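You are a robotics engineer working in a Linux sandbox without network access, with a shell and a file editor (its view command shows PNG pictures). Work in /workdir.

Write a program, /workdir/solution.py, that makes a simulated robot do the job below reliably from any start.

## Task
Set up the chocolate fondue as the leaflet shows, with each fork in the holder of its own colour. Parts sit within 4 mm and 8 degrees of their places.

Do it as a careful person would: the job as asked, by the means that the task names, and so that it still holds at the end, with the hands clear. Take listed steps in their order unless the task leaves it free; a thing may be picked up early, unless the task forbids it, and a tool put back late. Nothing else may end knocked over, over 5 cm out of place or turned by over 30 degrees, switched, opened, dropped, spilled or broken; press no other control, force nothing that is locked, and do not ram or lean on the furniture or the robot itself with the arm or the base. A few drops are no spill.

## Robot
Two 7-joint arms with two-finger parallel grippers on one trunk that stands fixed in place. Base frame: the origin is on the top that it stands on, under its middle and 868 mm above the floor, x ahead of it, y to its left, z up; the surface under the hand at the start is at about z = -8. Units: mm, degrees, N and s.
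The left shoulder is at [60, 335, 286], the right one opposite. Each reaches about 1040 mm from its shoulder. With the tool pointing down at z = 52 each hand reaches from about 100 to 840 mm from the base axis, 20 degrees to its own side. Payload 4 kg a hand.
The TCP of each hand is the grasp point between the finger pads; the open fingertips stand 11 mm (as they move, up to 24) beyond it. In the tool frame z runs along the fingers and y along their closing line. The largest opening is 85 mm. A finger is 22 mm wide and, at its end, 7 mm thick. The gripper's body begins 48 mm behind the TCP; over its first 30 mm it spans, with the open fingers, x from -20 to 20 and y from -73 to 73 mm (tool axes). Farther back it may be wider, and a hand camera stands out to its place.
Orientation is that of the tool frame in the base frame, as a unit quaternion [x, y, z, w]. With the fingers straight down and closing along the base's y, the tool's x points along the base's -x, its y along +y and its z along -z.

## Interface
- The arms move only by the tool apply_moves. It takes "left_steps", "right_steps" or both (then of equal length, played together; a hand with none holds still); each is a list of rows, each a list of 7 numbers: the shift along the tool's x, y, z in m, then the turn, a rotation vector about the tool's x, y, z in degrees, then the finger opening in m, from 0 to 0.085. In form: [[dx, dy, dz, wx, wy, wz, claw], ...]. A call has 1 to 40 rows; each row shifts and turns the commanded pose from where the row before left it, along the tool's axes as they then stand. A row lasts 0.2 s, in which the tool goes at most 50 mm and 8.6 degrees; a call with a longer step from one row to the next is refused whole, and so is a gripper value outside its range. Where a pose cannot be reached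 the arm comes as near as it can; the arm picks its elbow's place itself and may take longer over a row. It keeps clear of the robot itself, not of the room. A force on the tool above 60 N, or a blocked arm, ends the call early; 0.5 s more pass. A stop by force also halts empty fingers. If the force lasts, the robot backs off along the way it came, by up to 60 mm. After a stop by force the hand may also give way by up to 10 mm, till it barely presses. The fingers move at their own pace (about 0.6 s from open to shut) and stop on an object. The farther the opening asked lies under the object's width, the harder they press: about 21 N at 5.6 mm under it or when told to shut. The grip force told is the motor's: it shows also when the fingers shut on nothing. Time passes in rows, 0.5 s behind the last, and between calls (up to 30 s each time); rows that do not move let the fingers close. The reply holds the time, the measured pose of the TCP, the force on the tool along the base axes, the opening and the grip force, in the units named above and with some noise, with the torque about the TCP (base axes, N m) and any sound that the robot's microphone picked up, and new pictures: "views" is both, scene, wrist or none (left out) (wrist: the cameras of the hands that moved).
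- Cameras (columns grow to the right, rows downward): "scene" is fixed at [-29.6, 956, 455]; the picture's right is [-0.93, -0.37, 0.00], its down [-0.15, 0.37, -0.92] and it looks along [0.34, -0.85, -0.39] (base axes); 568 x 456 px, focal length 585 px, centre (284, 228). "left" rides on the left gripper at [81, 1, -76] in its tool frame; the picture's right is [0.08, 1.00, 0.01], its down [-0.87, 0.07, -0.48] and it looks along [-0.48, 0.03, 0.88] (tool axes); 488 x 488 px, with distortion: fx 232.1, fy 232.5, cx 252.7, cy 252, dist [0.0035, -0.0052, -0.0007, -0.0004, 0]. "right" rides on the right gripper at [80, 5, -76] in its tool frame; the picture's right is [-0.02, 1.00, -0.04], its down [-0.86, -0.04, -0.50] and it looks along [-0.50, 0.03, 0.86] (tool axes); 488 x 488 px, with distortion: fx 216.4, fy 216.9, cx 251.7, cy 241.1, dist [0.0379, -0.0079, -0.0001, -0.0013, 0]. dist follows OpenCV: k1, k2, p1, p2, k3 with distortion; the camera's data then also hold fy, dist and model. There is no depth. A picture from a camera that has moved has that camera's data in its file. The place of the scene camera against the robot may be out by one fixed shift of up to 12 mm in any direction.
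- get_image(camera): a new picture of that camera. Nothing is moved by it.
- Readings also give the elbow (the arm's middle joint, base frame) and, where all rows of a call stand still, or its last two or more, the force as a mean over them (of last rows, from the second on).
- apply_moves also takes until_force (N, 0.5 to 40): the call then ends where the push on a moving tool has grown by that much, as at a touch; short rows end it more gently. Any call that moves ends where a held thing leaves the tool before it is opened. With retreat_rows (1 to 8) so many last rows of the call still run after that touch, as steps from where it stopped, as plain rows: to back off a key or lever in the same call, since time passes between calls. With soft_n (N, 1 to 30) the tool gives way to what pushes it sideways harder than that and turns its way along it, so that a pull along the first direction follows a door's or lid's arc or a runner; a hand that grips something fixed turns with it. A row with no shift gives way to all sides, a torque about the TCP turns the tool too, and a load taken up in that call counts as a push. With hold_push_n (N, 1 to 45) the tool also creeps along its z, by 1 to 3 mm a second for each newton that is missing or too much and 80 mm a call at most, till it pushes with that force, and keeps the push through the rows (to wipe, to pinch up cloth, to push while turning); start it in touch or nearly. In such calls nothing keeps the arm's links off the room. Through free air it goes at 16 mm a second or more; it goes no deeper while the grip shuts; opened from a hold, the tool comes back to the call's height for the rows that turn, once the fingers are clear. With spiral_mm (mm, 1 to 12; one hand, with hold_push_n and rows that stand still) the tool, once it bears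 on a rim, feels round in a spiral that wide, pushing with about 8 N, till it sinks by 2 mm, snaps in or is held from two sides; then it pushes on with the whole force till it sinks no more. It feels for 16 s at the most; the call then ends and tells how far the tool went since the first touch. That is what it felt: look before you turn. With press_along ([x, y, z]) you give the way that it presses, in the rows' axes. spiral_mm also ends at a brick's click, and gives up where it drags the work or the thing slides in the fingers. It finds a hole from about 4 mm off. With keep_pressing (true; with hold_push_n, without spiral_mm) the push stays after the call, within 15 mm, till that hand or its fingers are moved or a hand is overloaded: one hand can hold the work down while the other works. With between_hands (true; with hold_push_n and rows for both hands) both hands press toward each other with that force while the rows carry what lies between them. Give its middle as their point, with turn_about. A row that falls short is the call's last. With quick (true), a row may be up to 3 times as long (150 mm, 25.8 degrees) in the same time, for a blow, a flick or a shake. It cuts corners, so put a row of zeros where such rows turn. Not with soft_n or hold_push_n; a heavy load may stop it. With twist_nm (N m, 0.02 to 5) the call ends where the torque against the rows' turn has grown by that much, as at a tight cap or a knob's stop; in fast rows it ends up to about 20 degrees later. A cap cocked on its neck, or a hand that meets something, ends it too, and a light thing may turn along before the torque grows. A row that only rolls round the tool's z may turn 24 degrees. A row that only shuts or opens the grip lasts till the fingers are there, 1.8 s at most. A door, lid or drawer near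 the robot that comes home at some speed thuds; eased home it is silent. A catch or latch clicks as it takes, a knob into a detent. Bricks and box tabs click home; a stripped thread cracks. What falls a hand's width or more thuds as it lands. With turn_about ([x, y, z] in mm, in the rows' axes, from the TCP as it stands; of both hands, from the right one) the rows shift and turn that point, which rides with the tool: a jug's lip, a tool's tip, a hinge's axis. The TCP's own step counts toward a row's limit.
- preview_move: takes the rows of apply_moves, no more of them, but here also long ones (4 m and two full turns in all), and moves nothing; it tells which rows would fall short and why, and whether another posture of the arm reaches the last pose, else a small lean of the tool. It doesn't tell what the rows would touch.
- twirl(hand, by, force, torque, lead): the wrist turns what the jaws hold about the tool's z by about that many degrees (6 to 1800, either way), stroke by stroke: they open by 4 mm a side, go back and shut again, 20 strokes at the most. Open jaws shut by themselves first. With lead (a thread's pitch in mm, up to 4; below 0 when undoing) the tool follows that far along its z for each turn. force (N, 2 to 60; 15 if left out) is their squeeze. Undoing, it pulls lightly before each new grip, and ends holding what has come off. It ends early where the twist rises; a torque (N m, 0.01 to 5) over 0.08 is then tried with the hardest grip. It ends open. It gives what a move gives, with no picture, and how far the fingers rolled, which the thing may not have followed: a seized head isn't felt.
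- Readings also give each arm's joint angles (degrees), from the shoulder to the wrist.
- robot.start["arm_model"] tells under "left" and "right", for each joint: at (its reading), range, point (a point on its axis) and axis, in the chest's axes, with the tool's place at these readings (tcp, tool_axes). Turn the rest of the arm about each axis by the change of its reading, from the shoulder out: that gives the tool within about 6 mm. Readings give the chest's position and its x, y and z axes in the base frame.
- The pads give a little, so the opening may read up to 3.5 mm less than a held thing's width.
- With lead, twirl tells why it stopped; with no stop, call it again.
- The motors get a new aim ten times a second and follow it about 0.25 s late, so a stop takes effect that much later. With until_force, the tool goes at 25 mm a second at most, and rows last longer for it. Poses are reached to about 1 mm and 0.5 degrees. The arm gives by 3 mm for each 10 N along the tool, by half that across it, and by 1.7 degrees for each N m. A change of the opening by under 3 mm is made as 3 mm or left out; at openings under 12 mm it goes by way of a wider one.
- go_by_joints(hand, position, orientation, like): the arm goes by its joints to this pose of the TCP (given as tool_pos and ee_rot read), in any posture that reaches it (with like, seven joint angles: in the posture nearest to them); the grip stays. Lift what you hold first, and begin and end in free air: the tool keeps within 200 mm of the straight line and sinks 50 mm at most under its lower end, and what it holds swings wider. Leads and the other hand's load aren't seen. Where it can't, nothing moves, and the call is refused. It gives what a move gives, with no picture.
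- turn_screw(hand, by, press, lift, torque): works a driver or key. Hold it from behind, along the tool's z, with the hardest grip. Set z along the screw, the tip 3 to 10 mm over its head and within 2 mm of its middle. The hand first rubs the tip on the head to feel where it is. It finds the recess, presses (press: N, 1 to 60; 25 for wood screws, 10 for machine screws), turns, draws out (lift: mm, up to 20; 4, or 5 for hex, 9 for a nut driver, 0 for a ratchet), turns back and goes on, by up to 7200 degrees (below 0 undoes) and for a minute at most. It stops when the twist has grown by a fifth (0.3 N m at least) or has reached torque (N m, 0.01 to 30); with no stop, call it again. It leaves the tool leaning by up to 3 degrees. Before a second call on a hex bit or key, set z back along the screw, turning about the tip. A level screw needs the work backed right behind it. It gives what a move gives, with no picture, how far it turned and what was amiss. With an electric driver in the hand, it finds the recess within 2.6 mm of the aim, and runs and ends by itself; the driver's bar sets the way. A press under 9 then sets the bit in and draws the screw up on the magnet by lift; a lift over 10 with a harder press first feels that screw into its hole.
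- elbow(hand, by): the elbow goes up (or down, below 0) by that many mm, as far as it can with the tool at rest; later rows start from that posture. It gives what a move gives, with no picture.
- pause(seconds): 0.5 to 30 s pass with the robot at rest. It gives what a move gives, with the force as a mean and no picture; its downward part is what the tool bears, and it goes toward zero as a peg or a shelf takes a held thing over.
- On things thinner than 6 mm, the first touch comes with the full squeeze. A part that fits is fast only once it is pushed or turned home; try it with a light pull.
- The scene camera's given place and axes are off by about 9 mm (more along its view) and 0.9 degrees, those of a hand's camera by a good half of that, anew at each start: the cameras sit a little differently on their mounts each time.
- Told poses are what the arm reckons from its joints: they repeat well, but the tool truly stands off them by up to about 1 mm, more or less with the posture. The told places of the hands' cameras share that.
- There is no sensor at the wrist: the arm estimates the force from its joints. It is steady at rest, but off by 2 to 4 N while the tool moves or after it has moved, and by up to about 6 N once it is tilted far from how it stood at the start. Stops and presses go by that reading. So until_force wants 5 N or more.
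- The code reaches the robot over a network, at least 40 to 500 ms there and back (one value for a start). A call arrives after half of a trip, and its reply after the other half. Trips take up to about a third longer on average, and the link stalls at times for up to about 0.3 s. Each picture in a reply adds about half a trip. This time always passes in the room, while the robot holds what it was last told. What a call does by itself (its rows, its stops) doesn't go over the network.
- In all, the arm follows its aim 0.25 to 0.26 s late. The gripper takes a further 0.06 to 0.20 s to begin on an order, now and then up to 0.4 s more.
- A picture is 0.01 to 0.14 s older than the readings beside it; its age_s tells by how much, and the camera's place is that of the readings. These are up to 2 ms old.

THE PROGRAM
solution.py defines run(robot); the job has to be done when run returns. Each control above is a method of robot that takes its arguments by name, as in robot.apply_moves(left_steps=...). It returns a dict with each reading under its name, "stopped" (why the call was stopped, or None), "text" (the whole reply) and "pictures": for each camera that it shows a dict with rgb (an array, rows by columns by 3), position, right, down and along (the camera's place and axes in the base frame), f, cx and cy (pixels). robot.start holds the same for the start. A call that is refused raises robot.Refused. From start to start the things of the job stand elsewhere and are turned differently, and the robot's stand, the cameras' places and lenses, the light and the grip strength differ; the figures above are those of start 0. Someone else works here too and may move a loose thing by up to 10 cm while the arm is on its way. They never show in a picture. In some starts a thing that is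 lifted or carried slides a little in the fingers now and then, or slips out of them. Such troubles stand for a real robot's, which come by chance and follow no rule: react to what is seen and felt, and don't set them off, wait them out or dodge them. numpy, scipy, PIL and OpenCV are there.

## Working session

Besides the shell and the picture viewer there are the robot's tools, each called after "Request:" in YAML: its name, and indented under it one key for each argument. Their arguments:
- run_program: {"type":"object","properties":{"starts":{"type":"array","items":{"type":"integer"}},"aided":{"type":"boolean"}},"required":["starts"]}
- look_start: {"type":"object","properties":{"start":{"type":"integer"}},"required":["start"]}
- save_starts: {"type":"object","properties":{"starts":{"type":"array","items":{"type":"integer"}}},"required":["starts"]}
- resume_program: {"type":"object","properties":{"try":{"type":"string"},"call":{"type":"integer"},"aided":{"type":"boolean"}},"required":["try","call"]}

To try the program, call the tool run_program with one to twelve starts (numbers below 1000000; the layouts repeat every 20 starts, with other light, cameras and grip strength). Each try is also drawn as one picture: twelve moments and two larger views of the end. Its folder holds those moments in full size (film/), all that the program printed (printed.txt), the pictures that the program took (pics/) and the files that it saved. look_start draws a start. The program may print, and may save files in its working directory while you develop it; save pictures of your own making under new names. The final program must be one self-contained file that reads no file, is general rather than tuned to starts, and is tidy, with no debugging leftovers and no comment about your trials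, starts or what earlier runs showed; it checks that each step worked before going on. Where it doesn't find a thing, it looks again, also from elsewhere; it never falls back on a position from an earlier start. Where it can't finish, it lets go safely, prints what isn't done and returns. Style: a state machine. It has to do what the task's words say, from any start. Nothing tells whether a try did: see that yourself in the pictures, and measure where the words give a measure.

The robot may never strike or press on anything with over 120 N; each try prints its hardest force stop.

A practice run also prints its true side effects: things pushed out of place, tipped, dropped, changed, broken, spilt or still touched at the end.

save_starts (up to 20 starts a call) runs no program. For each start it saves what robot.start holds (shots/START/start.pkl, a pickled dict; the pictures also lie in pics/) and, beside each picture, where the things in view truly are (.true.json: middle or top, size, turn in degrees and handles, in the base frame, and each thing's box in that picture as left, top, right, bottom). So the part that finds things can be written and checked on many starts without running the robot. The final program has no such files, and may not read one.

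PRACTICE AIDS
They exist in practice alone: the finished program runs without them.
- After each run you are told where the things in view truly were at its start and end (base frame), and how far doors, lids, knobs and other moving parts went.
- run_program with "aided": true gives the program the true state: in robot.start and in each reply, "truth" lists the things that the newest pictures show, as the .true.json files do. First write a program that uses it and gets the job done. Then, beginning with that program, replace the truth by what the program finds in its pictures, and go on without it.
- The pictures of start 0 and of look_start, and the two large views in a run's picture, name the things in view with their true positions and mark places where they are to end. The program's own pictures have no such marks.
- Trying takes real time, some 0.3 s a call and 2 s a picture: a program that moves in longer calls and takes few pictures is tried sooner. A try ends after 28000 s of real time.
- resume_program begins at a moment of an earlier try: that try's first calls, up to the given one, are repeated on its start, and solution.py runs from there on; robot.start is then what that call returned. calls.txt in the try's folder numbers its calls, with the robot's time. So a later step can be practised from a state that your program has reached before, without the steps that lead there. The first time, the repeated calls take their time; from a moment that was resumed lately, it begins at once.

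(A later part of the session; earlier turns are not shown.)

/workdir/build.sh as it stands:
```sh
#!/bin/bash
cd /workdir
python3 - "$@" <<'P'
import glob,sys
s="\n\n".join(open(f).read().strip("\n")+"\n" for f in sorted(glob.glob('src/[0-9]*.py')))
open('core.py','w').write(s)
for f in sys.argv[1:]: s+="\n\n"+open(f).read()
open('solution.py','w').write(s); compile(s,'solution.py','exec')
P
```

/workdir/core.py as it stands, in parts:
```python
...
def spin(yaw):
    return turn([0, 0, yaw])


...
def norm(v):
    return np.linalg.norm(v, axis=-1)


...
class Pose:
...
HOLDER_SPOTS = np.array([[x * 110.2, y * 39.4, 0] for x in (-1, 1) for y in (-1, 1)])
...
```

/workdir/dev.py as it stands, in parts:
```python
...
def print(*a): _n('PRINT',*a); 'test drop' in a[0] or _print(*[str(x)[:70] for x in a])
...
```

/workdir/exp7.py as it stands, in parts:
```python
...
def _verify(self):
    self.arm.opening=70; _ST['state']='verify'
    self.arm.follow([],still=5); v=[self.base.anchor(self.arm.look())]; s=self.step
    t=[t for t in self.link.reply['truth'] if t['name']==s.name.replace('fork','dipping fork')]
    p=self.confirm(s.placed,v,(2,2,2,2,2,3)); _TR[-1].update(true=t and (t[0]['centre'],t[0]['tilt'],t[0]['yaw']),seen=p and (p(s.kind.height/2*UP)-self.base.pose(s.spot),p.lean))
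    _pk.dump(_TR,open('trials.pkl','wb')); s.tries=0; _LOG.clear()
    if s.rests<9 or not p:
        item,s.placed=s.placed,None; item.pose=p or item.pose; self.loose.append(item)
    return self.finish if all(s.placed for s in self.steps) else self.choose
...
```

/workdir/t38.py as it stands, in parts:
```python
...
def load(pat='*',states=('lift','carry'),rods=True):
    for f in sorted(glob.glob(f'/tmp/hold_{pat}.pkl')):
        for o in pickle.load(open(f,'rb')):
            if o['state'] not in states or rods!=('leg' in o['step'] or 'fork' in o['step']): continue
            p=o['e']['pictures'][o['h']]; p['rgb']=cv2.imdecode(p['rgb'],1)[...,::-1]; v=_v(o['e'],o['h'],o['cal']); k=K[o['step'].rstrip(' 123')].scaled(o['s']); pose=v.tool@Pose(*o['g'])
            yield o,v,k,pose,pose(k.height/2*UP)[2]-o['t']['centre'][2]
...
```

Request:
run_program:
  starts: [0,2,4,6,7,10,14,16]
  aided: true

```text
start 0: the program ran to its end; ended at 501 s after 193 calls; force stops 0; side effects: none; picture: runs/028_start0/film.png
truly, at the start (base frame, mm): burner cup middle [225.0, 268.0, 16.0], turned 160.0 degrees; fuel paste tub middle [269.0, 489.0, 20.0], turned 49.0 degrees; flame ring middle [203.0, 465.0, 13.0], turned -59.0 degrees; iron leg middle [261.0, 240.0, 53.0], turned -100.0 degrees; iron leg middle [313.0, 238.0, 53.0], turned -110.0 degrees; iron leg middle [378.0, 233.0, 53.0], turned -121.0 degrees; pot ring middle [318.0, 389.0, 19.0], turned 20.0 degrees; chocolate pot middle [452.0, -234.0, 37.0], turned 86.0 degrees; green dipping fork middle [241.0, -126.0, 80.0], turned 170.0 degrees; red dipping fork middle [244.0, -185.0, 80.0], turned -87.0 degrees; nutcracker lever middle [639.0, 396.0, 211.0], turned to -0.0 degrees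 (shut 0.0, open 62.0); citrus press lever middle [630.0, 646.0, 332.0], turned to -0.0 degrees (shut 0.0, open 65.0); granite base middle [283.0, 75.0, 32.0], turned -87.0 degrees; leaflet middle [586.0, 79.0, 124.0], turned -89.0 degrees; fondue board middle [303.0, 76.0, 17.0], turned -87.0 degrees; orange half middle [338.0, 599.0, 22.0], turned 93.0 degrees
truly, at the end (base frame, mm): burner cup middle [225.0, 268.0, 16.0], turned 160.0 degrees; fuel paste tub middle [269.0, 489.0, 20.0], turned 49.0 degrees; flame ring middle [203.0, 465.0, 13.0], turned -59.0 degrees; iron leg middle [261.0, 240.0, 53.0], turned -100.0 degrees; iron leg middle [313.0, 238.0, 53.0], turned -110.0 degrees; iron leg middle [378.0, 233.0, 53.0], turned -121.0 degrees; pot ring middle [318.0, 389.0, 19.0], turned 20.0 degrees; chocolate pot middle [452.0, -234.0, 37.0], turned 86.0 degrees; green dipping fork middle [253.0, -40.0, 98.0], turned 83.0 degrees; red dipping fork middle [314.0, 186.0, 98.0], turned -38.0 degrees; blue dipping fork middle [327.0, -32.0, 98.0], turned -66.0 degrees; yellow dipping fork middle [235.0, 181.0, 98.0], turned -174.0 degrees; juice glass middle [217.0, 682.0, 33.0], turned 93.0 degrees
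truly, parts that move: nutcracker lever turns from 0 (shut) to 62 (open) degrees: -0 at the start, -0 to -0 on the way, -0 at the end; citrus press lever turns from 0 (shut) to 65 (open) degrees: -0 at the start, -0 to -0 on the way, -0 at the end; oat flaker crank turns from 0 (shut) to 360 (open) degrees: 0 at the start, 0 to 0 on the way, 0 at the end
The fondue is set up.

start 2: the program ran to its end; ended at 579 s after 224 calls; force stops 0; side effects: none; picture: runs/028_start2/film.png
truly, at the start (base frame, mm): burner cup middle [217.0, 314.0, 15.0], turned -118.0 degrees; fuel paste tub middle [254.0, 547.0, 19.0], turned 75.0 degrees; flame ring middle [225.0, 437.0, 12.0], turned -139.0 degrees; iron leg middle [268.0, 307.0, 51.0], turned 104.0 degrees; iron leg middle [339.0, 324.0, 51.0], turned -35.0 degrees; iron leg middle [375.0, 297.0, 51.0], turned 120.0 degrees; pot ring middle [347.0, 422.0, 18.0], turned -86.0 degrees; chocolate pot middle [397.0, -228.0, 36.0], turned 64.0 degrees; green dipping fork middle [256.0, -76.0, 78.0], turned -86.0 degrees; red dipping fork middle [260.0, -135.0, 78.0], turned -86.0 degrees; blue dipping fork middle [264.0, -193.0, 78.0], turned -86.0 degrees; yellow dipping fork middle [269.0, -252.0, 78.0], turned -86.0 degrees; granite base middle [296.0, 124.0, 31.0], turned -86.0 degrees; leaflet middle [579.0, 85.0, 123.0], turned -88.0 degrees; fondue board middle [315.0, 125.0, 16.0], turned -86.0 degrees; nutcracker lever middle [649.0, 450.0, 216.0], turned to -0.0 degrees (shut 0.0, open 62.0)
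truly, at the end (base frame, mm): burner cup middle [217.0, 314.0, 15.0], turned -118.0 degrees; fuel paste tub middle [254.0, 547.0, 19.0], turned 75.0 degrees; flame ring middle [225.0, 437.0, 12.0], turned -139.0 degrees; iron leg middle [268.0, 307.0, 51.0], turned 104.0 degrees; iron leg middle [339.0, 324.0, 51.0], turned -35.0 degrees; iron leg middle [375.0, 297.0, 51.0], turned 120.0 degrees; pot ring middle [347.0, 422.0, 18.0], turned -86.0 degrees; chocolate pot middle [397.0, -228.0, 36.0], turned 64.0 degrees; green dipping fork middle [267.0, 9.0, 96.0], turned -171.0 degrees; red dipping fork middle [325.0, 238.0, 96.0], turned 26.0 degrees; blue dipping fork middle [342.0, 20.0, 96.0], turned 24.0 degrees; yellow dipping fork middle [247.0, 233.0, 96.0], turned -172.0 degrees; juice glass middle [222.0, 730.0, 31.0], turned 94.0 degrees; juice glass middle [229.0, 630.0, 31.0], turned 94.0 degrees; orange half middle [332.0, 806.0, 21.0], turned 94.0 degrees
truly, parts that move: nutcracker lever turns from 0 (shut) to 62 (open) degrees: -0 at the start, -0 to -0 on the way, -0 at the end; citrus press lever turns from 0 (shut) to 65 (open) degrees: -0 at the start, -0 to -0 on the way, -0 at the end; nut mill crank turns from 0 (shut) to 360 (open) degrees: 0 at the start, 0 to 0 on the way, 0 at the end; oat flaker crank turns from 0 (shut) to 360 (open) degrees: 0 at the start, 0 to 0 on the way, 0 at the end
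The fondue is set up.

start 4: the program ran to its end; ended at 507 s after 209 calls; force stops 0; side effects: none; picture: runs/028_start4/film.png
truly, at the start (base frame, mm): burner cup middle [198.0, 294.0, 15.0], turned -102.0 degrees; fuel paste tub middle [231.0, 194.0, 19.0], turned 67.0 degrees; flame ring middle [287.0, 350.0, 12.0], turned -168.0 degrees; iron leg middle [305.0, 116.0, 52.0], turned 5.0 degrees; iron leg middle [340.0, 152.0, 52.0], turned -21.0 degrees; iron leg middle [420.0, 116.0, 52.0], turned 158.0 degrees; pot ring middle [342.0, 238.0, 18.0], turned 151.0 degrees; chocolate pot middle [447.0, -394.0, 36.0], turned 111.0 degrees; green dipping fork middle [259.0, -255.0, 79.0], turned -85.0 degrees; red dipping fork middle [264.0, -314.0, 79.0], turned -85.0 degrees; blue dipping fork middle [268.0, -373.0, 79.0], turned -85.0 degrees; yellow dipping fork middle [273.0, -433.0, 79.0], turned -85.0 degrees; nutcracker lever middle [639.0, 276.0, 185.0], turned to -0.0 degrees (shut 0.0, open 62.0); leaflet middle [571.0, -17.0, 123.0], turned -84.0 degrees; citrus press lever middle [631.0, 526.0, 330.0], turned to -0.0 degrees (shut 0.0, open 65.0); granite base middle [297.0, -52.0, 31.0], turned -85.0 degrees
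truly, at the end (base frame, mm): burner cup middle [198.0, 294.0, 15.0], turned -102.0 degrees; fuel paste tub middle [231.0, 194.0, 19.0], turned 67.0 degrees; flame ring middle [287.0, 350.0, 12.0], turned -168.0 degrees; iron leg middle [305.0, 116.0, 52.0], turned 5.0 degrees; iron leg middle [340.0, 152.0, 52.0], turned -21.0 degrees; iron leg middle [420.0, 116.0, 52.0], turned 158.0 degrees; pot ring middle [342.0, 238.0, 18.0], turned 151.0 degrees; chocolate pot middle [447.0, -394.0, 36.0], turned 111.0 degrees; green dipping fork middle [269.0, -165.0, 97.0], turned -51.0 degrees; red dipping fork middle [330.0, 60.0, 97.0], turned 26.0 degrees; blue dipping fork middle [347.0, -157.0, 97.0], turned 25.0 degrees; raclette pan middle [118.0, 747.0, 1.0], turned 5.0 degrees
truly, parts that move: nutcracker lever turns from 0 (shut) to 62 (open) degrees: -0 at the start, -0 to -0 on the way, -0 at the end; citrus press lever turns from 0 (shut) to 65 (open) degrees: -0 at the start, -0 to -0 on the way, -0 at the end; linen drawer slides from 0 (shut) to 361 (open) mm: 0 at the start, 0 to 0 on the way, 0 at the end; fondue fork drawer slides from 0 (shut) to 361 (open) mm: 0 at the start, 0 to 0 on the way, 0 at the end; oat flaker crank turns from 0 (shut) to 360 (open) degrees: 0 at the start, 0 to 0 on the way, 0 at the end; nut mill crank turns from 0 (shut) to 360 (open) degrees: 0 at the start, 0 to 0 on the way, 0 at the end
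The fondue is set up.

start 6: the program ran to its end; ended at 869 s after 318 calls; force stops 0; side effects: none; picture: runs/028_start6/film.png
truly, at the start (base frame, mm): burner cup middle [223.0, 223.0, 20.0], turned 101.0 degrees; fuel paste tub middle [280.0, 261.0, 24.0], turned -137.0 degrees; flame ring middle [359.0, 398.0, 17.0], turned -161.0 degrees; iron leg middle [319.0, 164.0, 55.0], turned -111.0 degrees; iron leg middle [357.0, 191.0, 55.0], turned -91.0 degrees; iron leg middle [391.0, 174.0, 55.0], turned -130.0 degrees; pot ring middle [379.0, 286.0, 23.0], turned -95.0 degrees; chocolate pot middle [319.0, -399.0, 40.0], turned -37.0 degrees; green dipping fork middle [216.0, -174.0, 81.0], turned -95.0 degrees; red dipping fork middle [211.0, -230.0, 81.0], turned -95.0 degrees; blue dipping fork middle [206.0, -287.0, 81.0], turned -95.0 degrees; yellow dipping fork middle [201.0, -343.0, 81.0], turned -95.0 degrees; citrus press lever middle [706.0, 525.0, 322.0], turned to -0.0 degrees (shut 0.0, open 65.0); nutcracker lever middle [682.0, 276.0, 216.0], turned to -0.0 degrees (shut 0.0, open 62.0); leaflet middle [564.0, -47.0, 129.0], turned -94.0 degrees; orange half middle [413.0, 519.0, 27.0], turned 85.0 degrees
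truly, at the end (base frame, mm): burner cup middle [223.0, 223.0, 20.0], turned 101.0 degrees; fuel paste tub middle [280.0, 261.0, 24.0], turned -137.0 degrees; flame ring middle [359.0, 398.0, 17.0], turned -161.0 degrees; iron leg middle [319.0, 164.0, 55.0], turned -111.0 degrees; iron leg middle [357.0, 191.0, 55.0], turned -91.0 degrees; iron leg middle [391.0, 174.0, 55.0], turned -130.0 degrees; pot ring middle [379.0, 286.0, 23.0], turned -95.0 degrees; chocolate pot middle [319.0, -399.0, 40.0], turned -37.0 degrees; green dipping fork middle [236.0, -89.0, 98.0], turned 174.0 degrees; red dipping fork middle [333.0, 113.0, 98.0], turned -160.0 degrees; blue dipping fork middle [310.0, -100.0, 98.0], turned 1.0 degrees; yellow dipping fork middle [254.0, 121.0, 98.0], turned -115.0 degrees
truly, parts that move: citrus press lever turns from 0 (shut) to 65 (open) degrees: -0 at the start, -0 to -0 on the way, -0 at the end; nutcracker lever turns from 0 (shut) to 62 (open) degrees: -0 at the start, -0 to -0 on the way, -0 at the end; oat flaker crank turns from 0 (shut) to 360 (open) degrees: 0 at the start, 0 to 0 on the way, 0 at the end; linen drawer slides from 0 (shut) to 361 (open) mm: 0 at the start, 0 to 0 on the way, 0 at the end; fondue fork drawer slides from 0 (shut) to 361 (open) mm: 0 at the start, 0 to 0 on the way, 0 at the end
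The fondue is set up.

start 7: the program ran to its end; ended at 522 s after 209 calls; force stops 0; side effects: none; picture: runs/028_start7/film.png
truly, at the start (base frame, mm): burner cup middle [237.0, 287.0, 18.0], turned 79.0 degrees; fuel paste tub middle [235.0, 357.0, 22.0], turned -71.0 degrees; flame ring middle [232.0, 463.0, 14.0], turned -88.0 degrees; iron leg middle [304.0, 262.0, 53.0], turned 15.0 degrees; iron leg middle [332.0, 257.0, 53.0], turned -1.0 degrees; iron leg middle [423.0, 238.0, 53.0], turned 8.0 degrees; pot ring middle [372.0, 383.0, 21.0], turned -90.0 degrees; chocolate pot middle [377.0, -202.0, 38.0], turned 106.0 degrees; green dipping fork middle [243.0, -100.0, 80.0], turned 48.0 degrees; red dipping fork middle [244.0, -158.0, 80.0], turned -90.0 degrees; blue dipping fork middle [243.0, -217.0, 80.0], turned -90.0 degrees; yellow dipping fork middle [243.0, -275.0, 80.0], turned -90.0 degrees; nutcracker lever middle [676.0, 390.0, 220.0], turned to -0.0 degrees (shut 0.0, open 62.0); citrus press lever middle [680.0, 640.0, 328.0], turned to -0.0 degrees (shut 0.0, open 65.0); leaflet middle [572.0, 24.0, 126.0], turned -90.0 degrees; granite base middle [298.0, 93.0, 33.0], turned -90.0 degrees
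truly, at the end (base frame, mm): burner cup middle [237.0, 287.0, 18.0], turned 79.0 degrees; fuel paste tub middle [235.0, 357.0, 22.0], turned -71.0 degrees; flame ring middle [232.0, 464.0, 14.0], turned -88.0 degrees; iron leg middle [304.0, 262.0, 53.0], turned 15.0 degrees; iron leg middle [332.0, 257.0, 53.0], turned -1.0 degrees; iron leg middle [423.0, 238.0, 53.0], turned 8.0 degrees; pot ring middle [372.0, 383.0, 21.0], turned -90.0 degrees; chocolate pot middle [377.0, -202.0, 38.0], turned 106.0 degrees; green dipping fork middle [261.0, -14.0, 98.0], turned 48.0 degrees; red dipping fork middle [335.0, 200.0, 98.0], turned 14.0 degrees; blue dipping fork middle [339.0, -14.0, 98.0], turned -78.0 degrees; yellow dipping fork middle [257.0, 203.0, 98.0], turned 179.0 degrees; juice glass middle [272.0, 703.0, 39.0], turned 90.0 degrees
truly, parts that move: nutcracker lever turns from 0 (shut) to 62 (open) degrees: -0 at the start, -0 to -0 on the way, -0 at the end; citrus press lever turns from 0 (shut) to 65 (open) degrees: -0 at the start, -0 to -0 on the way, -0 at the end; oat flaker crank turns from 0 (shut) to 360 (open) degrees: 0 at the start, 0 to 0 on the way, 0 at the end
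The fondue is set up.

start 10: the program ran to its end; ended at 779 s after 330 calls; force stops 0; side effects: none; picture: runs/028_start10/film.png
truly, at the start (base frame, mm): burner cup middle [246.0, 383.0, 20.0], turned 88.0 degrees; fuel paste tub middle [216.0, 232.0, 24.0], turned 128.0 degrees; flame ring middle [197.0, 164.0, 16.0], turned 12.0 degrees; iron leg middle [258.0, 162.0, 56.0], turned 83.0 degrees; iron leg middle [292.0, 135.0, 56.0], turned -123.0 degrees; iron leg middle [377.0, 129.0, 56.0], turned -52.0 degrees; pot ring middle [313.0, 274.0, 23.0], turned -85.0 degrees; chocolate pot middle [345.0, -383.0, 40.0], turned -134.0 degrees; green dipping fork middle [230.0, -229.0, 83.0], turned -85.0 degrees; red dipping fork middle [235.0, -288.0, 83.0], turned -85.0 degrees; blue dipping fork middle [240.0, -347.0, 83.0], turned -85.0 degrees; yellow dipping fork middle [246.0, -406.0, 83.0], turned -85.0 degrees; nutcracker lever middle [612.0, 305.0, 217.0], turned to -0.0 degrees (shut 0.0, open 62.0); citrus press lever middle [596.0, 554.0, 340.0], turned to -0.0 degrees (shut 0.0, open 65.0); orange half middle [304.0, 494.0, 26.0], turned 95.0 degrees; citrus press middle [555.0, 551.0, 96.0], turned -85.0 degrees
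truly, at the end (base frame, mm): burner cup middle [246.0, 383.0, 20.0], turned 88.0 degrees; fuel paste tub middle [216.0, 232.0, 24.0], turned 128.0 degrees; flame ring middle [197.0, 164.0, 16.0], turned 12.0 degrees; iron leg middle [258.0, 162.0, 56.0], turned 83.0 degrees; iron leg middle [292.0, 135.0, 56.0], turned -123.0 degrees; iron leg middle [377.0, 129.0, 56.0], turned -52.0 degrees; pot ring middle [313.0, 274.0, 23.0], turned -85.0 degrees; chocolate pot middle [344.0, -383.0, 40.0], turned -134.0 degrees; green dipping fork middle [239.0, -142.0, 101.0], turned -67.0 degrees; red dipping fork middle [295.0, 87.0, 101.0], turned -64.0 degrees; blue dipping fork middle [316.0, -134.0, 101.0], turned -175.0 degrees; yellow dipping fork middle [215.0, 80.0, 101.0], turned -63.0 degrees; raclette pan middle [177.0, 779.0, 6.0], turned 5.0 degrees; raclette pan middle [80.0, 771.0, 6.0], turned 5.0 degrees; raclette pan middle [275.0, 788.0, 6.0], turned 5.0 degrees; orange half middle [289.0, 662.0, 26.0], turned 95.0 degrees
truly, parts that move: nutcracker lever turns from 0 (shut) to 62 (open) degrees: -0 at the start, -0 to -0 on the way, -0 at the end; citrus press lever turns from 0 (shut) to 65 (open) degrees: -0 at the start, -0 to -0 on the way, -0 at the end; oat flaker crank turns from 0 (shut) to 360 (open) degrees: 0 at the start, 0 to 0 on the way, 0 at the end
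The fondue is set up.

start 14: the program ran to its end; ended at 784 s after 304 calls; force stops 0; side effects: none; picture: runs/028_start14/film.png
truly, at the start (base frame, mm): burner cup middle [218.0, 156.0, 21.0], turned -12.0 degrees; fuel paste tub middle [231.0, 282.0, 25.0], turned -116.0 degrees; flame ring middle [334.0, 323.0, 18.0], turned -133.0 degrees; iron leg middle [282.0, 107.0, 56.0], turned 105.0 degrees; iron leg middle [315.0, 116.0, 56.0], turned 10.0 degrees; iron leg middle [387.0, 76.0, 56.0], turned -135.0 degrees; pot ring middle [355.0, 218.0, 24.0], turned -95.0 degrees; chocolate pot middle [359.0, -371.0, 41.0], turned -142.0 degrees; red dipping fork middle [195.0, -292.0, 81.0], turned -95.0 degrees; blue dipping fork middle [190.0, -347.0, 81.0], turned -95.0 degrees; yellow dipping fork middle [186.0, -403.0, 81.0], turned -95.0 degrees; leaflet middle [524.0, -97.0, 131.0], turned -94.0 degrees; nutcracker lever middle [655.0, 215.0, 199.0], turned to -0.0 degrees (shut 0.0, open 62.0); granite base middle [264.0, -55.0, 36.0], turned -95.0 degrees; nutcracker middle [625.0, 218.0, 34.0], turned -95.0 degrees; fondue board middle [283.0, -56.0, 22.0], turned -95.0 degrees
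truly, at the end (base frame, mm): burner cup middle [218.0, 156.0, 21.0], turned -12.0 degrees; fuel paste tub middle [231.0, 282.0, 25.0], turned -116.0 degrees; flame ring middle [334.0, 323.0, 18.0], turned -133.0 degrees; iron leg middle [282.0, 107.0, 56.0], turned 105.0 degrees; iron leg middle [315.0, 116.0, 56.0], turned 10.0 degrees; iron leg middle [387.0, 76.0, 56.0], turned -135.0 degrees; pot ring middle [355.0, 218.0, 24.0], turned -95.0 degrees; chocolate pot middle [359.0, -371.0, 41.0], turned -142.0 degrees; red dipping fork middle [307.0, 46.0, 98.0], turned 175.0 degrees; yellow dipping fork middle [239.0, 53.0, 98.0], turned 175.0 degrees; raclette pan middle [213.0, 763.0, 9.0], turned -5.0 degrees; raclette pan middle [311.0, 755.0, 9.0], turned -5.0 degrees
truly, parts that move: nutcracker lever turns from 0 (shut) to 62 (open) degrees: -0 at the start, -0 to -0 on the way, -0 at the end; citrus press lever turns from 0 (shut) to 65 (open) degrees: -0 at the start, -0 to -0 on the way, -0 at the end; oat flaker crank turns from 0 (shut) to 360 (open) degrees: 0 at the start, 0 to 0 on the way, 0 at the end
The fondue is set up.

start 16: the program ran to its end; ended at 516 s after 213 calls; force stops 0; side effects: none; picture: runs/028_start16/film.png
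truly, at the start (base frame, mm): burner cup middle [267.0, 338.0, 19.0], turned -81.0 degrees; fuel paste tub middle [258.0, 454.0, 23.0], turned -176.0 degrees; flame ring middle [323.0, 432.0, 16.0], turned -33.0 degrees; iron leg middle [289.0, 209.0, 55.0], turned 61.0 degrees; iron leg middle [353.0, 198.0, 55.0], turned 106.0 degrees; iron leg middle [417.0, 229.0, 55.0], turned -142.0 degrees; pot ring middle [382.0, 332.0, 22.0], turned -41.0 degrees; chocolate pot middle [452.0, -314.0, 40.0], turned 12.0 degrees; green dipping fork middle [255.0, -153.0, 82.0], turned -90.0 degrees; red dipping fork middle [255.0, -211.0, 82.0], turned -90.0 degrees; blue dipping fork middle [255.0, -269.0, 82.0], turned -90.0 degrees; yellow dipping fork middle [254.0, -327.0, 82.0], turned -90.0 degrees; granite base middle [309.0, 41.0, 35.0], turned -90.0 degrees; leaflet middle [581.0, 41.0, 128.0], turned -89.0 degrees; fondue board middle [329.0, 41.0, 20.0], turned -90.0 degrees; orange half middle [396.0, 559.0, 26.0], turned 90.0 degrees
truly, at the end (base frame, mm): burner cup middle [267.0, 338.0, 19.0], turned -81.0 degrees; fuel paste tub middle [258.0, 454.0, 23.0], turned -176.0 degrees; flame ring middle [323.0, 432.0, 16.0], turned -33.0 degrees; iron leg middle [289.0, 209.0, 55.0], turned 61.0 degrees; iron leg middle [353.0, 198.0, 55.0], turned 106.0 degrees; iron leg middle [417.0, 229.0, 55.0], turned -142.0 degrees; pot ring middle [382.0, 332.0, 22.0], turned -41.0 degrees; chocolate pot middle [452.0, -314.0, 40.0], turned 12.0 degrees; green dipping fork middle [271.0, -65.0, 100.0], turned 180.0 degrees; red dipping fork middle [348.0, 152.0, 100.0], turned -61.0 degrees; blue dipping fork middle [350.0, -66.0, 100.0], turned -75.0 degrees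; yellow dipping fork middle [269.0, 152.0, 100.0], turned 179.0 degrees; juice glass middle [281.0, 651.0, 38.0], turned 90.0 degrees
truly, parts that move: citrus press lever turns from 0 (shut) to 65 (open) degrees: -0 at the start, -0 to -0 on the way, -0 at the end; nutcracker lever turns from 0 (shut) to 62 (open) degrees: -0 at the start, -0 to -0 on the way, -0 at the end; oat flaker crank turns from 0 (shut) to 360 (open) degrees: 0 at the start, 0 to 0 on the way, 0 at the end
The fondue is set up.
```

```bash
cd /workdir && sed -i 's/s.rests<9/s.rests<25/' exp7.py && echo "Fondue.in_place=lambda *a:False" >> exp7.py && ./build.sh dev.py exp7.py && cat > t49.py <<'P'
import pickle,glob,sys,collections
from core import *
B=pickle.load(open('bases_mean.pkl','rb')); R=collections.defaultdict(list); E=[]
for f in sorted(sum((glob.glob(f'runs/{a}*/trials.pkl') for a in sys.argv[1:]),[])):
    x,y,z,yaw,s=B[int(f.split('start')[1].split('/')[0])%20]; b=Pose(np.array([x,y,z]),spin(yaw))
    for t in pickle.load(open(f,'rb')):
        if not t.get('true') or not t.get('seen'): continue
        d=(np.array(t['true'][0])-b(np.sign(t['spot'])*abs(HOLDER_SPOTS[0])*s))[:2]; u=t['side'][:2]; v=t['seen'][0][:2]
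        R[t['name']].append([norm(d),d@u,t['true'][1],norm(v),t['P'][-1][0][:2]@u,t['P'][-1][1][:2]@u,t['P'][-1][0][2]-t['z0']]); E.append(norm(v)-norm(d))
for k,v in sorted(R.items()):
    v=np.array(v); print(f'{k:18} n{len(v):3} off {v[:,0].mean():.2f}±{v[:,0].std():.2f} seen {np.percentile(v[:,3],[10,25,50,75,90]).round(1)} along {v[:,1].mean():.1f} tilts {np.bincount(v[:,2].astype(int),minlength=7)} f/g/z {v[:,4:].mean(0).round(1)}')
print('seen-true',np.mean(E).round(2),np.std(E).round(2))
P
python3 t49.py 028
```

```text
cur                n  7 off 3.68±0.45 seen [2.1 2.7 3.3 3.6 4.1] along 3.5 tilts [0 0 1 4 2 0 0] f/g/z [0.7 3.2 1. ]
foot2.5_1.2_3.2    n  5 off 2.89±0.82 seen [1.9 2.  2.1 2.8 3.1] along 1.3 tilts [0 2 2 1 0 0 0] f/g/z [1.3 3.  0.1]
foot2.5_1.5_4      n  8 off 2.85±0.37 seen [2.2 2.4 2.6 3.1 3.4] along 2.5 tilts [0 0 6 2 0 0 0] f/g/z [ 1.   3.6 -0.1]
free1_3.2          n  3 off 3.36±1.01 seen [2.5 2.6 2.7 3.6 4.2] along 0.9 tilts [0 1 1 0 0 1 0] f/g/z [0.7 3.3 0. ]
hard3_4            n  7 off 3.76±0.65 seen [2.7 3.1 3.1 3.6 3.7] along 1.0 tilts [0 1 1 2 3 0 0] f/g/z [1.5 2.8 0.1]
press              n  7 off 3.04±0.38 seen [2.6 2.7 2.9 3.1 3.4] along 2.7 tilts [0 0 6 0 1 0 0] f/g/z [ 1.   3.7 -0.1]
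press3.6           n  3 off 3.94±0.59 seen [2.3 2.5 2.9 3.2 3.4] along 0.9 tilts [0 0 1 0 2 0 0] f/g/z [1.3 3.3 0.1]
upright            n  5 off 3.38±1.32 seen [1.5 2.7 3.4 3.5 4.1] along -1.3 tilts [1 0 1 1 1 1 0] f/g/z [-0.   0.1 -0.1]
xfoot              n  6 off 2.93±1.16 seen [1.8 2.5 2.9 3.1 3.2] along 2.1 tilts [0 1 3 2 0 0 0] f/g/z [ 1.6  3.4 -0.1]
xpress             n  7 off 2.87±0.22 seen [1.7 2.  2.2 2.5 2.7] along 2.8 tilts [0 0 7 0 0 0 0] f/g/z [1.5 3.8 0.1]
seen-true -0.4 0.55
```

Request:
run_program:
  starts: [0,6,7,14]
  aided: true

```text
start 0: the program ran to its end; ended at 3880 s after 1637 calls; force stops 0; side effects: none; picture: runs/029_start0/film.png
truly, at the start (base frame, mm): burner cup middle [225.0, 268.0, 16.0], turned 160.0 degrees; fuel paste tub middle [269.0, 489.0, 20.0], turned 49.0 degrees; flame ring middle [203.0, 465.0, 13.0], turned -59.0 degrees; iron leg middle [261.0, 240.0, 53.0], turned -100.0 degrees; iron leg middle [313.0, 238.0, 53.0], turned -110.0 degrees; iron leg middle [378.0, 233.0, 53.0], turned -121.0 degrees; pot ring middle [318.0, 389.0, 19.0], turned 20.0 degrees; chocolate pot middle [452.0, -234.0, 37.0], turned 86.0 degrees; green dipping fork middle [241.0, -126.0, 80.0], turned 170.0 degrees; red dipping fork middle [244.0, -185.0, 80.0], turned -87.0 degrees; nutcracker lever middle [639.0, 396.0, 211.0], turned to -0.0 degrees (shut 0.0, open 62.0); citrus press lever middle [630.0, 646.0, 332.0], turned to -0.0 degrees (shut 0.0, open 65.0); granite base middle [283.0, 75.0, 32.0], turned -87.0 degrees; leaflet middle [586.0, 79.0, 124.0], turned -89.0 degrees; fondue board middle [303.0, 76.0, 17.0], turned -87.0 degrees; orange half middle [338.0, 599.0, 22.0], turned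 93.0 degrees
truly, at the end (base frame, mm): burner cup middle [225.0, 268.0, 16.0], turned 160.0 degrees; fuel paste tub middle [269.0, 489.0, 20.0], turned 49.0 degrees; flame ring middle [203.0, 465.0, 13.0], turned -59.0 degrees; iron leg middle [261.0, 240.0, 53.0], turned -100.0 degrees; iron leg middle [313.0, 238.0, 53.0], turned -110.0 degrees; iron leg middle [378.0, 233.0, 53.0], turned -121.0 degrees; pot ring middle [318.0, 389.0, 19.0], turned 20.0 degrees; chocolate pot middle [452.0, -234.0, 37.0], turned 86.0 degrees; green dipping fork middle [248.0, -35.0, 98.0], turned 94.0 degrees; red dipping fork middle [317.0, 183.0, 98.0], turned 33.0 degrees; blue dipping fork middle [324.0, -35.0, 98.0], turned -75.0 degrees; yellow dipping fork middle [242.0, 185.0, 98.0], turned -177.0 degrees; juice glass middle [217.0, 682.0, 33.0], turned 93.0 degrees
truly, parts that move: nutcracker lever turns from 0 (shut) to 62 (open) degrees: -0 at the start, -0 to -0 on the way, -0 at the end; citrus press lever turns from 0 (shut) to 65 (open) degrees: -0 at the start, -0 to -0 on the way, -0 at the end; oat flaker crank turns from 0 (shut) to 360 (open) degrees: 0 at the start, 0 to 0 on the way, 0 at the end
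The fondue is set up.

start 6: the program ran to its end; ended at 4131 s after 1638 calls; force stops 0; side effects: none; picture: runs/029_start6/film.png
truly, at the start (base frame, mm): burner cup middle [223.0, 223.0, 20.0], turned 101.0 degrees; fuel paste tub middle [280.0, 261.0, 24.0], turned -137.0 degrees; flame ring middle [359.0, 398.0, 17.0], turned -161.0 degrees; iron leg middle [319.0, 164.0, 55.0], turned -111.0 degrees; iron leg middle [357.0, 191.0, 55.0], turned -91.0 degrees; iron leg middle [391.0, 174.0, 55.0], turned -130.0 degrees; pot ring middle [379.0, 286.0, 23.0], turned -95.0 degrees; chocolate pot middle [319.0, -399.0, 40.0], turned -37.0 degrees; green dipping fork middle [216.0, -174.0, 81.0], turned -95.0 degrees; red dipping fork middle [211.0, -230.0, 81.0], turned -95.0 degrees; blue dipping fork middle [206.0, -287.0, 81.0], turned -95.0 degrees; yellow dipping fork middle [201.0, -343.0, 81.0], turned -95.0 degrees; citrus press lever middle [706.0, 525.0, 322.0], turned to -0.0 degrees (shut 0.0, open 65.0); nutcracker lever middle [682.0, 276.0, 216.0], turned to -0.0 degrees (shut 0.0, open 62.0); leaflet middle [564.0, -47.0, 129.0], turned -94.0 degrees; orange half middle [413.0, 519.0, 27.0], turned 85.0 degrees
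truly, at the end (base frame, mm): burner cup middle [223.0, 223.0, 20.0], turned 101.0 degrees; fuel paste tub middle [280.0, 261.0, 24.0], turned -137.0 degrees; flame ring middle [359.0, 398.0, 17.0], turned -161.0 degrees; iron leg middle [319.0, 164.0, 55.0], turned -111.0 degrees; iron leg middle [357.0, 191.0, 55.0], turned -91.0 degrees; iron leg middle [391.0, 174.0, 55.0], turned -130.0 degrees; pot ring middle [379.0, 286.0, 23.0], turned -95.0 degrees; chocolate pot middle [319.0, -399.0, 40.0], turned -37.0 degrees; green dipping fork middle [242.0, -91.0, 98.0], turned 175.0 degrees; red dipping fork middle [333.0, 111.0, 98.0], turned -141.0 degrees; blue dipping fork middle [310.0, -97.0, 98.0], turned -5.0 degrees; yellow dipping fork middle [256.0, 121.0, 98.0], turned -118.0 degrees
truly, parts that move: citrus press lever turns from 0 (shut) to 65 (open) degrees: -0 at the start, -0 to -0 on the way, -0 at the end; nutcracker lever turns from 0 (shut) to 62 (open) degrees: -0 at the start, -0 to -0 on the way, -0 at the end; oat flaker crank turns from 0 (shut) to 360 (open) degrees: 0 at the start, 0 to 0 on the way, 0 at the end; linen drawer slides from 0 (shut) to 361 (open) mm: 0 at the start, 0 to 0 on the way, 0 at the end; fondue fork drawer slides from 0 (shut) to 361 (open) mm: 0 at the start, 0 to 0 on the way, 0 at the end
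The fondue is set up.

start 7: the program ran to its end; ended at 3715 s after 1630 calls; force stops 0; side effects: none; picture: runs/029_start7/film.png
truly, at the start (base frame, mm): burner cup middle [237.0, 287.0, 18.0], turned 79.0 degrees; fuel paste tub middle [235.0, 357.0, 22.0], turned -71.0 degrees; flame ring middle [232.0, 463.0, 14.0], turned -88.0 degrees; iron leg middle [304.0, 262.0, 53.0], turned 15.0 degrees; iron leg middle [332.0, 257.0, 53.0], turned -1.0 degrees; iron leg middle [423.0, 238.0, 53.0], turned 8.0 degrees; pot ring middle [372.0, 383.0, 21.0], turned -90.0 degrees; chocolate pot middle [377.0, -202.0, 38.0], turned 106.0 degrees; green dipping fork middle [243.0, -100.0, 80.0], turned 48.0 degrees; red dipping fork middle [244.0, -158.0, 80.0], turned -90.0 degrees; blue dipping fork middle [243.0, -217.0, 80.0], turned -90.0 degrees; yellow dipping fork middle [243.0, -275.0, 80.0], turned -90.0 degrees; nutcracker lever middle [676.0, 390.0, 220.0], turned to -0.0 degrees (shut 0.0, open 62.0); citrus press lever middle [680.0, 640.0, 328.0], turned to -0.0 degrees (shut 0.0, open 65.0); leaflet middle [572.0, 24.0, 126.0], turned -90.0 degrees; granite base middle [298.0, 93.0, 33.0], turned -90.0 degrees
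truly, at the end (base frame, mm): burner cup middle [237.0, 287.0, 18.0], turned 79.0 degrees; fuel paste tub middle [235.0, 357.0, 22.0], turned -71.0 degrees; flame ring middle [232.0, 463.0, 14.0], turned -88.0 degrees; iron leg middle [304.0, 262.0, 53.0], turned 15.0 degrees; iron leg middle [332.0, 257.0, 53.0], turned -1.0 degrees; iron leg middle [423.0, 238.0, 53.0], turned 8.0 degrees; pot ring middle [372.0, 383.0, 21.0], turned -90.0 degrees; chocolate pot middle [377.0, -202.0, 38.0], turned 106.0 degrees; green dipping fork middle [256.0, -15.0, 98.0], turned -45.0 degrees; red dipping fork middle [336.0, 198.0, 98.0], turned -45.0 degrees; blue dipping fork middle [338.0, -19.0, 97.0], turned -136.0 degrees; yellow dipping fork middle [258.0, 203.0, 98.0], turned 180.0 degrees; juice glass middle [272.0, 703.0, 39.0], turned 90.0 degrees
truly, parts that move: nutcracker lever turns from 0 (shut) to 62 (open) degrees: -0 at the start, -0 to -0 on the way, -0 at the end; citrus press lever turns from 0 (shut) to 65 (open) degrees: -0 at the start, -0 to -0 on the way, -0 at the end; oat flaker crank turns from 0 (shut) to 360 (open) degrees: 0 at the start, 0 to 0 on the way, 0 at the end
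The fondue is set up.

start 14: the program ran to its end; ended at 4948 s after 1888 calls; force stops 0; side effects: none; picture: runs/029_start14/film.png
truly, at the start (base frame, mm): burner cup middle [218.0, 156.0, 21.0], turned -12.0 degrees; fuel paste tub middle [231.0, 282.0, 25.0], turned -116.0 degrees; flame ring middle [334.0, 323.0, 18.0], turned -133.0 degrees; iron leg middle [282.0, 107.0, 56.0], turned 105.0 degrees; iron leg middle [315.0, 116.0, 56.0], turned 10.0 degrees; iron leg middle [387.0, 76.0, 56.0], turned -135.0 degrees; pot ring middle [355.0, 218.0, 24.0], turned -95.0 degrees; chocolate pot middle [359.0, -371.0, 41.0], turned -142.0 degrees; red dipping fork middle [195.0, -292.0, 81.0], turned -95.0 degrees; blue dipping fork middle [190.0, -347.0, 81.0], turned -95.0 degrees; yellow dipping fork middle [186.0, -403.0, 81.0], turned -95.0 degrees; leaflet middle [524.0, -97.0, 131.0], turned -94.0 degrees; nutcracker lever middle [655.0, 215.0, 199.0], turned to -0.0 degrees (shut 0.0, open 62.0); granite base middle [264.0, -55.0, 36.0], turned -95.0 degrees; nutcracker middle [625.0, 218.0, 34.0], turned -95.0 degrees; fondue board middle [283.0, -56.0, 22.0], turned -95.0 degrees
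truly, at the end (base frame, mm): burner cup middle [218.0, 156.0, 21.0], turned -12.0 degrees; fuel paste tub middle [231.0, 282.0, 25.0], turned -116.0 degrees; flame ring middle [334.0, 323.0, 18.0], turned -133.0 degrees; iron leg middle [282.0, 107.0, 56.0], turned 105.0 degrees; iron leg middle [315.0, 116.0, 56.0], turned 10.0 degrees; iron leg middle [387.0, 76.0, 56.0], turned -135.0 degrees; pot ring middle [355.0, 218.0, 24.0], turned -95.0 degrees; chocolate pot middle [359.0, -371.0, 41.0], turned -142.0 degrees; green dipping fork middle [195.0, -223.0, 15.0], turned -58.0 degrees; red dipping fork middle [309.0, 49.0, 98.0], turned -94.0 degrees; blue dipping fork middle [190.0, -347.0, 81.0], turned -95.0 degrees; yellow dipping fork middle [240.0, 53.0, 98.0], turned 175.0 degrees; raclette pan middle [213.0, 763.0, 9.0], turned -5.0 degrees; raclette pan middle [311.0, 755.0, 9.0], turned -5.0 degrees
truly, parts that move: nutcracker lever turns from 0 (shut) to 62 (open) degrees: -0 at the start, -0 to -0 on the way, -0 at the end; citrus press lever turns from 0 (shut) to 65 (open) degrees: -0 at the start, -0 to -0 on the way, -0 at the end; oat flaker crank turns from 0 (shut) to 360 (open) degrees: 0 at the start, 0 to 0 on the way, 0 at the end
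The green fork may have moved.
green fork: neither hand could get hold of it
green fork: neither hand could get hold of it
green fork: neither hand could get hold of it
green fork: neither hand could get hold of it
green fork: neither hand could get hold of it
green fork: neither hand could get hold of it
green fork: neither hand could get hold of it
green fork: neither hand could get hold of it
green fork: neither hand could get hold of it
green fork: neither hand could get hold of it
green fork: neither hand could get hold of it
green fork: neither hand could get hold of it
green fork: neither hand could get hold of it
green fork: neither hand could get hold of it
green fork: neither hand could get hold of it
green fork: neither hand could get hold of it
green fork: neither hand could get hold of it
green fork: neither hand could get hold of it
green fork: neither hand could get hold of it
green fork: neither hand could get hold of it
green fork: neither hand could get hold of it
green fork: neither hand could get hold of it
green fork: neither hand could get hold of it
green fork: neither hand could get hold of it
green fork: neither hand could get hold of it
green fork: neither hand could get hold of it
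green fork: neither hand could get hold of it
green fork: neither hand could get hold of it
green fork: neither hand could get hold of it
green fork: neither hand could get hold of it
Not done: green fork, blue fork
```

```bash
cd /workdir && python3 t49.py 028 029
```

```text
cur                n 41 off 3.44±0.66 seen [2.5 2.8 3.  3.4 3.8] along 3.3 tilts [ 0  1 20 13  3  3  1] f/g/z [0.8 3.6 1. ]
foot2.5_1.2_3.2    n 36 off 3.39±1.00 seen [2.  2.4 2.8 3.1 3.8] along 1.0 tilts [ 1  4 14  7  8  1  1] f/g/z [ 1.2  2.9 -0.1]
foot2.5_1.5_4      n 43 off 3.17±0.75 seen [2.2 2.5 2.7 3.  3.8] along 2.1 tilts [ 0  7 23  6  3  2  2] f/g/z [ 1.   3.5 -0.1]
free1_3.2          n 39 off 3.63±1.01 seen [2.4 2.6 3.  3.8 4.6] along 1.2 tilts [ 0  4 17  6  2  7  3] f/g/z [ 0.8  3.2 -0. ]
hard3_4            n 36 off 3.29±1.00 seen [2.1 2.4 3.1 3.5 4. ] along 1.4 tilts [ 0  9 10  7  8  1  1] f/g/z [1.5 2.9 0.1]
press              n 52 off 3.44±0.74 seen [2.5 2.7 3.1 3.4 3.7] along 3.1 tilts [ 0  0 29 16  3  2  2] f/g/z [ 0.9  3.7 -0.1]
press3.6           n 33 off 3.46±0.84 seen [2.  2.3 2.7 3.2 4.1] along 1.9 tilts [ 0  4 13  7  7  0  2] f/g/z [ 1.1  3.1 -0. ]
upright            n 48 off 3.90±1.11 seen [2.1 2.9 3.5 4.4 4.5] along 0.0 tilts [ 4  0  7  8 11 17  1] f/g/z [-0.   0.1 -0.1]
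xfoot              n 35 off 2.90±1.00 seen [1.6 2.3 2.5 2.9 3.2] along 1.9 tilts [ 1  4 24  3  2  0  1] f/g/z [ 1.5  3.3 -0.1]
xpress             n 44 off 3.11±0.41 seen [2.  2.2 2.6 2.9 3.2] along 2.6 tilts [ 0  1 36  5  1  1  0] f/g/z [ 1.5  3.8 -0. ]
seen-true -0.42 0.57
```

```bash
cd /workdir; grep -n "may have moved" runs/029_start14/log.txt; awk '/may have moved/{on=1} on{print; if(++n>42) exit}' runs/029_start14/log.txt | sed 's/ j \[[^]]*\]//' | cut -c1-170; grep -B14 "may have moved" runs/029_start14/log.txt | sed 's/ j \[[^]]*\]//' | cut -c1-170
```

```text
834:PRINT The green fork may have moved.
PRINT The green fork may have moved.
   INSPECT green fork mid [188.6 -239.6 83.4] lean 6
  #469 r ap 17 p [339.7 -99.2 368.6] a [-139.9 0.1 -0.1] F [-0.8 -1.7 -0.9] gap 69.9  
  #470 r go 0 p [340.4 -100.1 369.8] a [-139.9 0.1 -0.1] F [-0.7 -0.5 -0.5] gap 70.5  
  #472 r ap 23 p [252.3 -193.0 187.6] a [-265.8 0.1 -0.1] F [-0.9 -0.7 -1.8] gap 85.3  
  #473 r ap 1 p [252.3 -193.0 187.7] a [-265.8 0.1 -0.1] F [-0.9 -0.7 -1.8] gap 85.3  PIC
     TRUE yellow dipping fork [186.0, -403.0, 81.0] z [9.0, 153.0] tilt 0 yaw -95.0
  #475 r ap 22 p [173.1 -247.6 189.6] a [-154.2 11.9 0.2] F [-2.2 -1.1 -1.1] gap 85.3  
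  #476 r ap 1 p [173.1 -247.5 189.6] a [-154.2 11.9 0.2] F [-2.2 -1.2 -1.2] gap 85.3  PIC
     TRUE yellow dipping fork [186.0, -403.0, 81.0] z [9.0, 153.0] tilt 0 yaw -95.0
  #478 r ap 10 p [184.5 -255.7 188.3] a [-103.0 12.0 -0.2] F [-0.6 -1.8 -0.1] gap 85.3  
  #479 r ap 1 p [184.5 -255.7 188.3] a [-103.0 12.0 -0.2] F [-0.5 -1.8 0.0] gap 85.3  PIC
     TRUE yellow dipping fork [186.0, -403.0, 81.0] z [9.0, 153.0] tilt 0 yaw -95.0
  #481 r ap 17 p [215.2 -208.5 197.0] a [-21.3 -0.2 0.2] F [-2.0 -0.7 -0.1] gap 85.3  
  #482 r ap 1 p [215.3 -208.5 197.1] a [-21.4 -0.2 0.2] F [-1.9 -0.7 -0.1] gap 85.3  PIC
     TRUE yellow dipping fork [186.0, -403.0, 81.0] z [9.0, 153.0] tilt 0 yaw -95.0
   fallen green fork 0.81 lead 0.922 @[206.3 -222.0 46.7] lean 116.7 [0.76 0.48 -0.45]
   INSPECTED ('[206.3 -222.0 46.7]', 116.7, '', '[0.76 0.48 -0.45]')
== yellow fork choose t=1204.7
  plan yellow fork right [-83 -20 -0] held [-83 -20 0] open 36 cost 16.0 place [235.3 51.4 27.1] lean 0.0 yaw -94.6
== yellow fork approach t=1204.7
  #484 r ap 14 p [185.5 -407.2 193.6] a [-82.4 -19.9 0.0] F [-1.3 1.1 -1.0] gap 70.5  
  #485 r ap 1 p [185.6 -407.2 193.6] a [-82.4 -19.9 0.0] F [-1.2 1.0 -1.0] gap 70.5  PIC
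     TRUE yellow dipping fork [186.0, -403.0, 81.0] z [9.0, 153.0] tilt 0 yaw -95.0
   confirm yellow fork v1 sup 0.89 n 71 d [-0.1 -1.5 0.0] -> [184.9 -404.2 11.1] lean 0.3 yaw 0.0 mid [185.0 -403.8 83.6]
   confirm blue fork v1 sup 0.95 n 39 d [0.7 0.4 -0.0] -> [190.3 -346.5 11.2] lean 0.9 yaw 0.0 mid [189.8 -347.5 83.7]
  #486 r ap 7 until p [185.5 -405.5 138.5] a [-82.4 -20.0 -0.1] F [-1.3 0.4 -2.0] gap 69.9  
  #487 r ap 1 p [185.6 -405.5 138.6] a [-82.3 -20.0 -0.0] F [-1.3 0.4 -2.0] gap 69.9  PIC
     TRUE yellow dipping fork [186.0, -403.0, 81.0] z [9.0, 153.0] tilt 0 yaw -95.0
   confirm yellow fork v1 sup 0.87 n 89 d [-0.2 -0.8 0.1] -> [184.9 -403.5 11.2] lean 0.4 yaw 0.1 mid [185.2 -403.1 83.7]
   confirm yellow fork v2 sup 0.88 n 160 d [-0.1 -1.0 -0.0] -> [185.0 -403.8 11.1] lean 0.3 yaw 0.0 mid [185.1 -403.5 83.6]
== yellow fork grasp t=1221.4
  #488 r ap 2 p [185.6 -405.5 138.6] a [-82.4 -20.0 -0.1] F [-1.3 0.4 -2.0] gap 35.1  
  #489 r ap 5 until p [185.6 -407.4 123.6] a [-82.4 -20.0 -0.1] F [-2.1 1.5 -1.3] gap 35.1  
  #490 r ap 2 p [185.8 -407.3 123.7] a [-82.5 -19.7 -0.3] F [-1.1 0.9 -0.4] gap 11.2  
  #491 r ap 1 p [185.8 -407.3 123.7] a [-82.5 -19.7 -0.3] F [-1.0 1.0 -0.5] gap 11.2  PIC
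     TRUE yellow dipping fork [185.0, -403.0, 81.0] z [9.0, 153.0] tilt 0 yaw -95.0
   hold sup 0.87 n 23  d [0.0 0.1 0.2] rot [-0.0 -0.0 -0.0] -> [184.9 -403.7 10.9] lean 0.3 yaw 0.1
== yellow fork lift t=1228.2
  #492 r ap 8 p [185.8 -407.1 173.2] a [-82.5 -19.6 -0.3] F [-1.2 -0.2 -1.2] gap 11.2  
  #493 r ap 1 p [185.7 -407.1 173.1] a [-82.5 -19.6 -0.3] F [-1.2 -0.2 -1.2] gap 11.2  PIC
     TRUE yellow dipping fork [185.0, -403.0, 131.0] z [58.0, 203.0] tilt 0 yaw -95.0
   hold sup 0.78 n 23  d [0.0 0.0 0.3] rot [-0.0 -0.0 -0.0] -> [184.6 -403.7 60.2] lean 0.5 yaw 0.1
   confirm red fork v1 sup 0.65 n 85 d [1.7 -1.5 0.1] -> [312.0 44.3 25.6] lean 3.1 yaw -94.6 mid [311.2 48.1 98.0]
== red fork choose t=1153.1
  #462 l ap 14 p [339.5 361.1 368.4] a [-164.8 0.0 0.2] F [0.7 1.7 0.5] gap 70.5  
  #463 l go 0 p [339.7 360.2 370.3] a [-164.8 0.0 0.1] F [0.2 1.6 0.2] gap 70.5  
  #464 l go 0 p [149.8 800.3 420.1] a [-100.0 0.0 0.0] F [0.7 -0.3 0.3] gap 70.5  
  #465 r go 0 p [339.4 -99.8 369.5] a [-140.2 0.1 0.1] F [-1.3 -2.2 -0.8] gap 85.3  
  plan yellow fork right [-83 -20 -0] held [-83 -20 0] open 36 cost 16.0 place [235.3 51.4 27.1] lean 0.0 yaw -94.6
== yellow fork approach t=1169.7
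  #467 r ap 16 p [187.9 -406.7 193.2] a [-82.3 -20.3 0.1] F [-2.5 0.9 -1.0] gap 69.9  
  #468 r ap 1 p [187.9 -406.6 193.2] a [-82.3 -20.3 0.1] F [-2.5 0.9 -0.9] gap 69.9  PIC
     TRUE yellow dipping fork [186.0, -403.0, 81.0] z [9.0, 153.0] tilt 0 yaw -95.0
   confirm yellow fork v1 sup 0.91 n 68 d [-0.7 -1.0 -0.0] -> [184.4 -403.8 11.1] lean 0.3 yaw 0.0 mid [184.8 -403.8 83.6]
   confirm green fork v1 sup 0.25 n 99 False
   confirm blue fork v1 sup 0.90 n 40 d [0.4 1.2 -0.0] -> [190.1 -345.7 11.2] lean 1.4 yaw 0.1 mid [189.7 -347.4 83.7]
PRINT The green fork may have moved.
```

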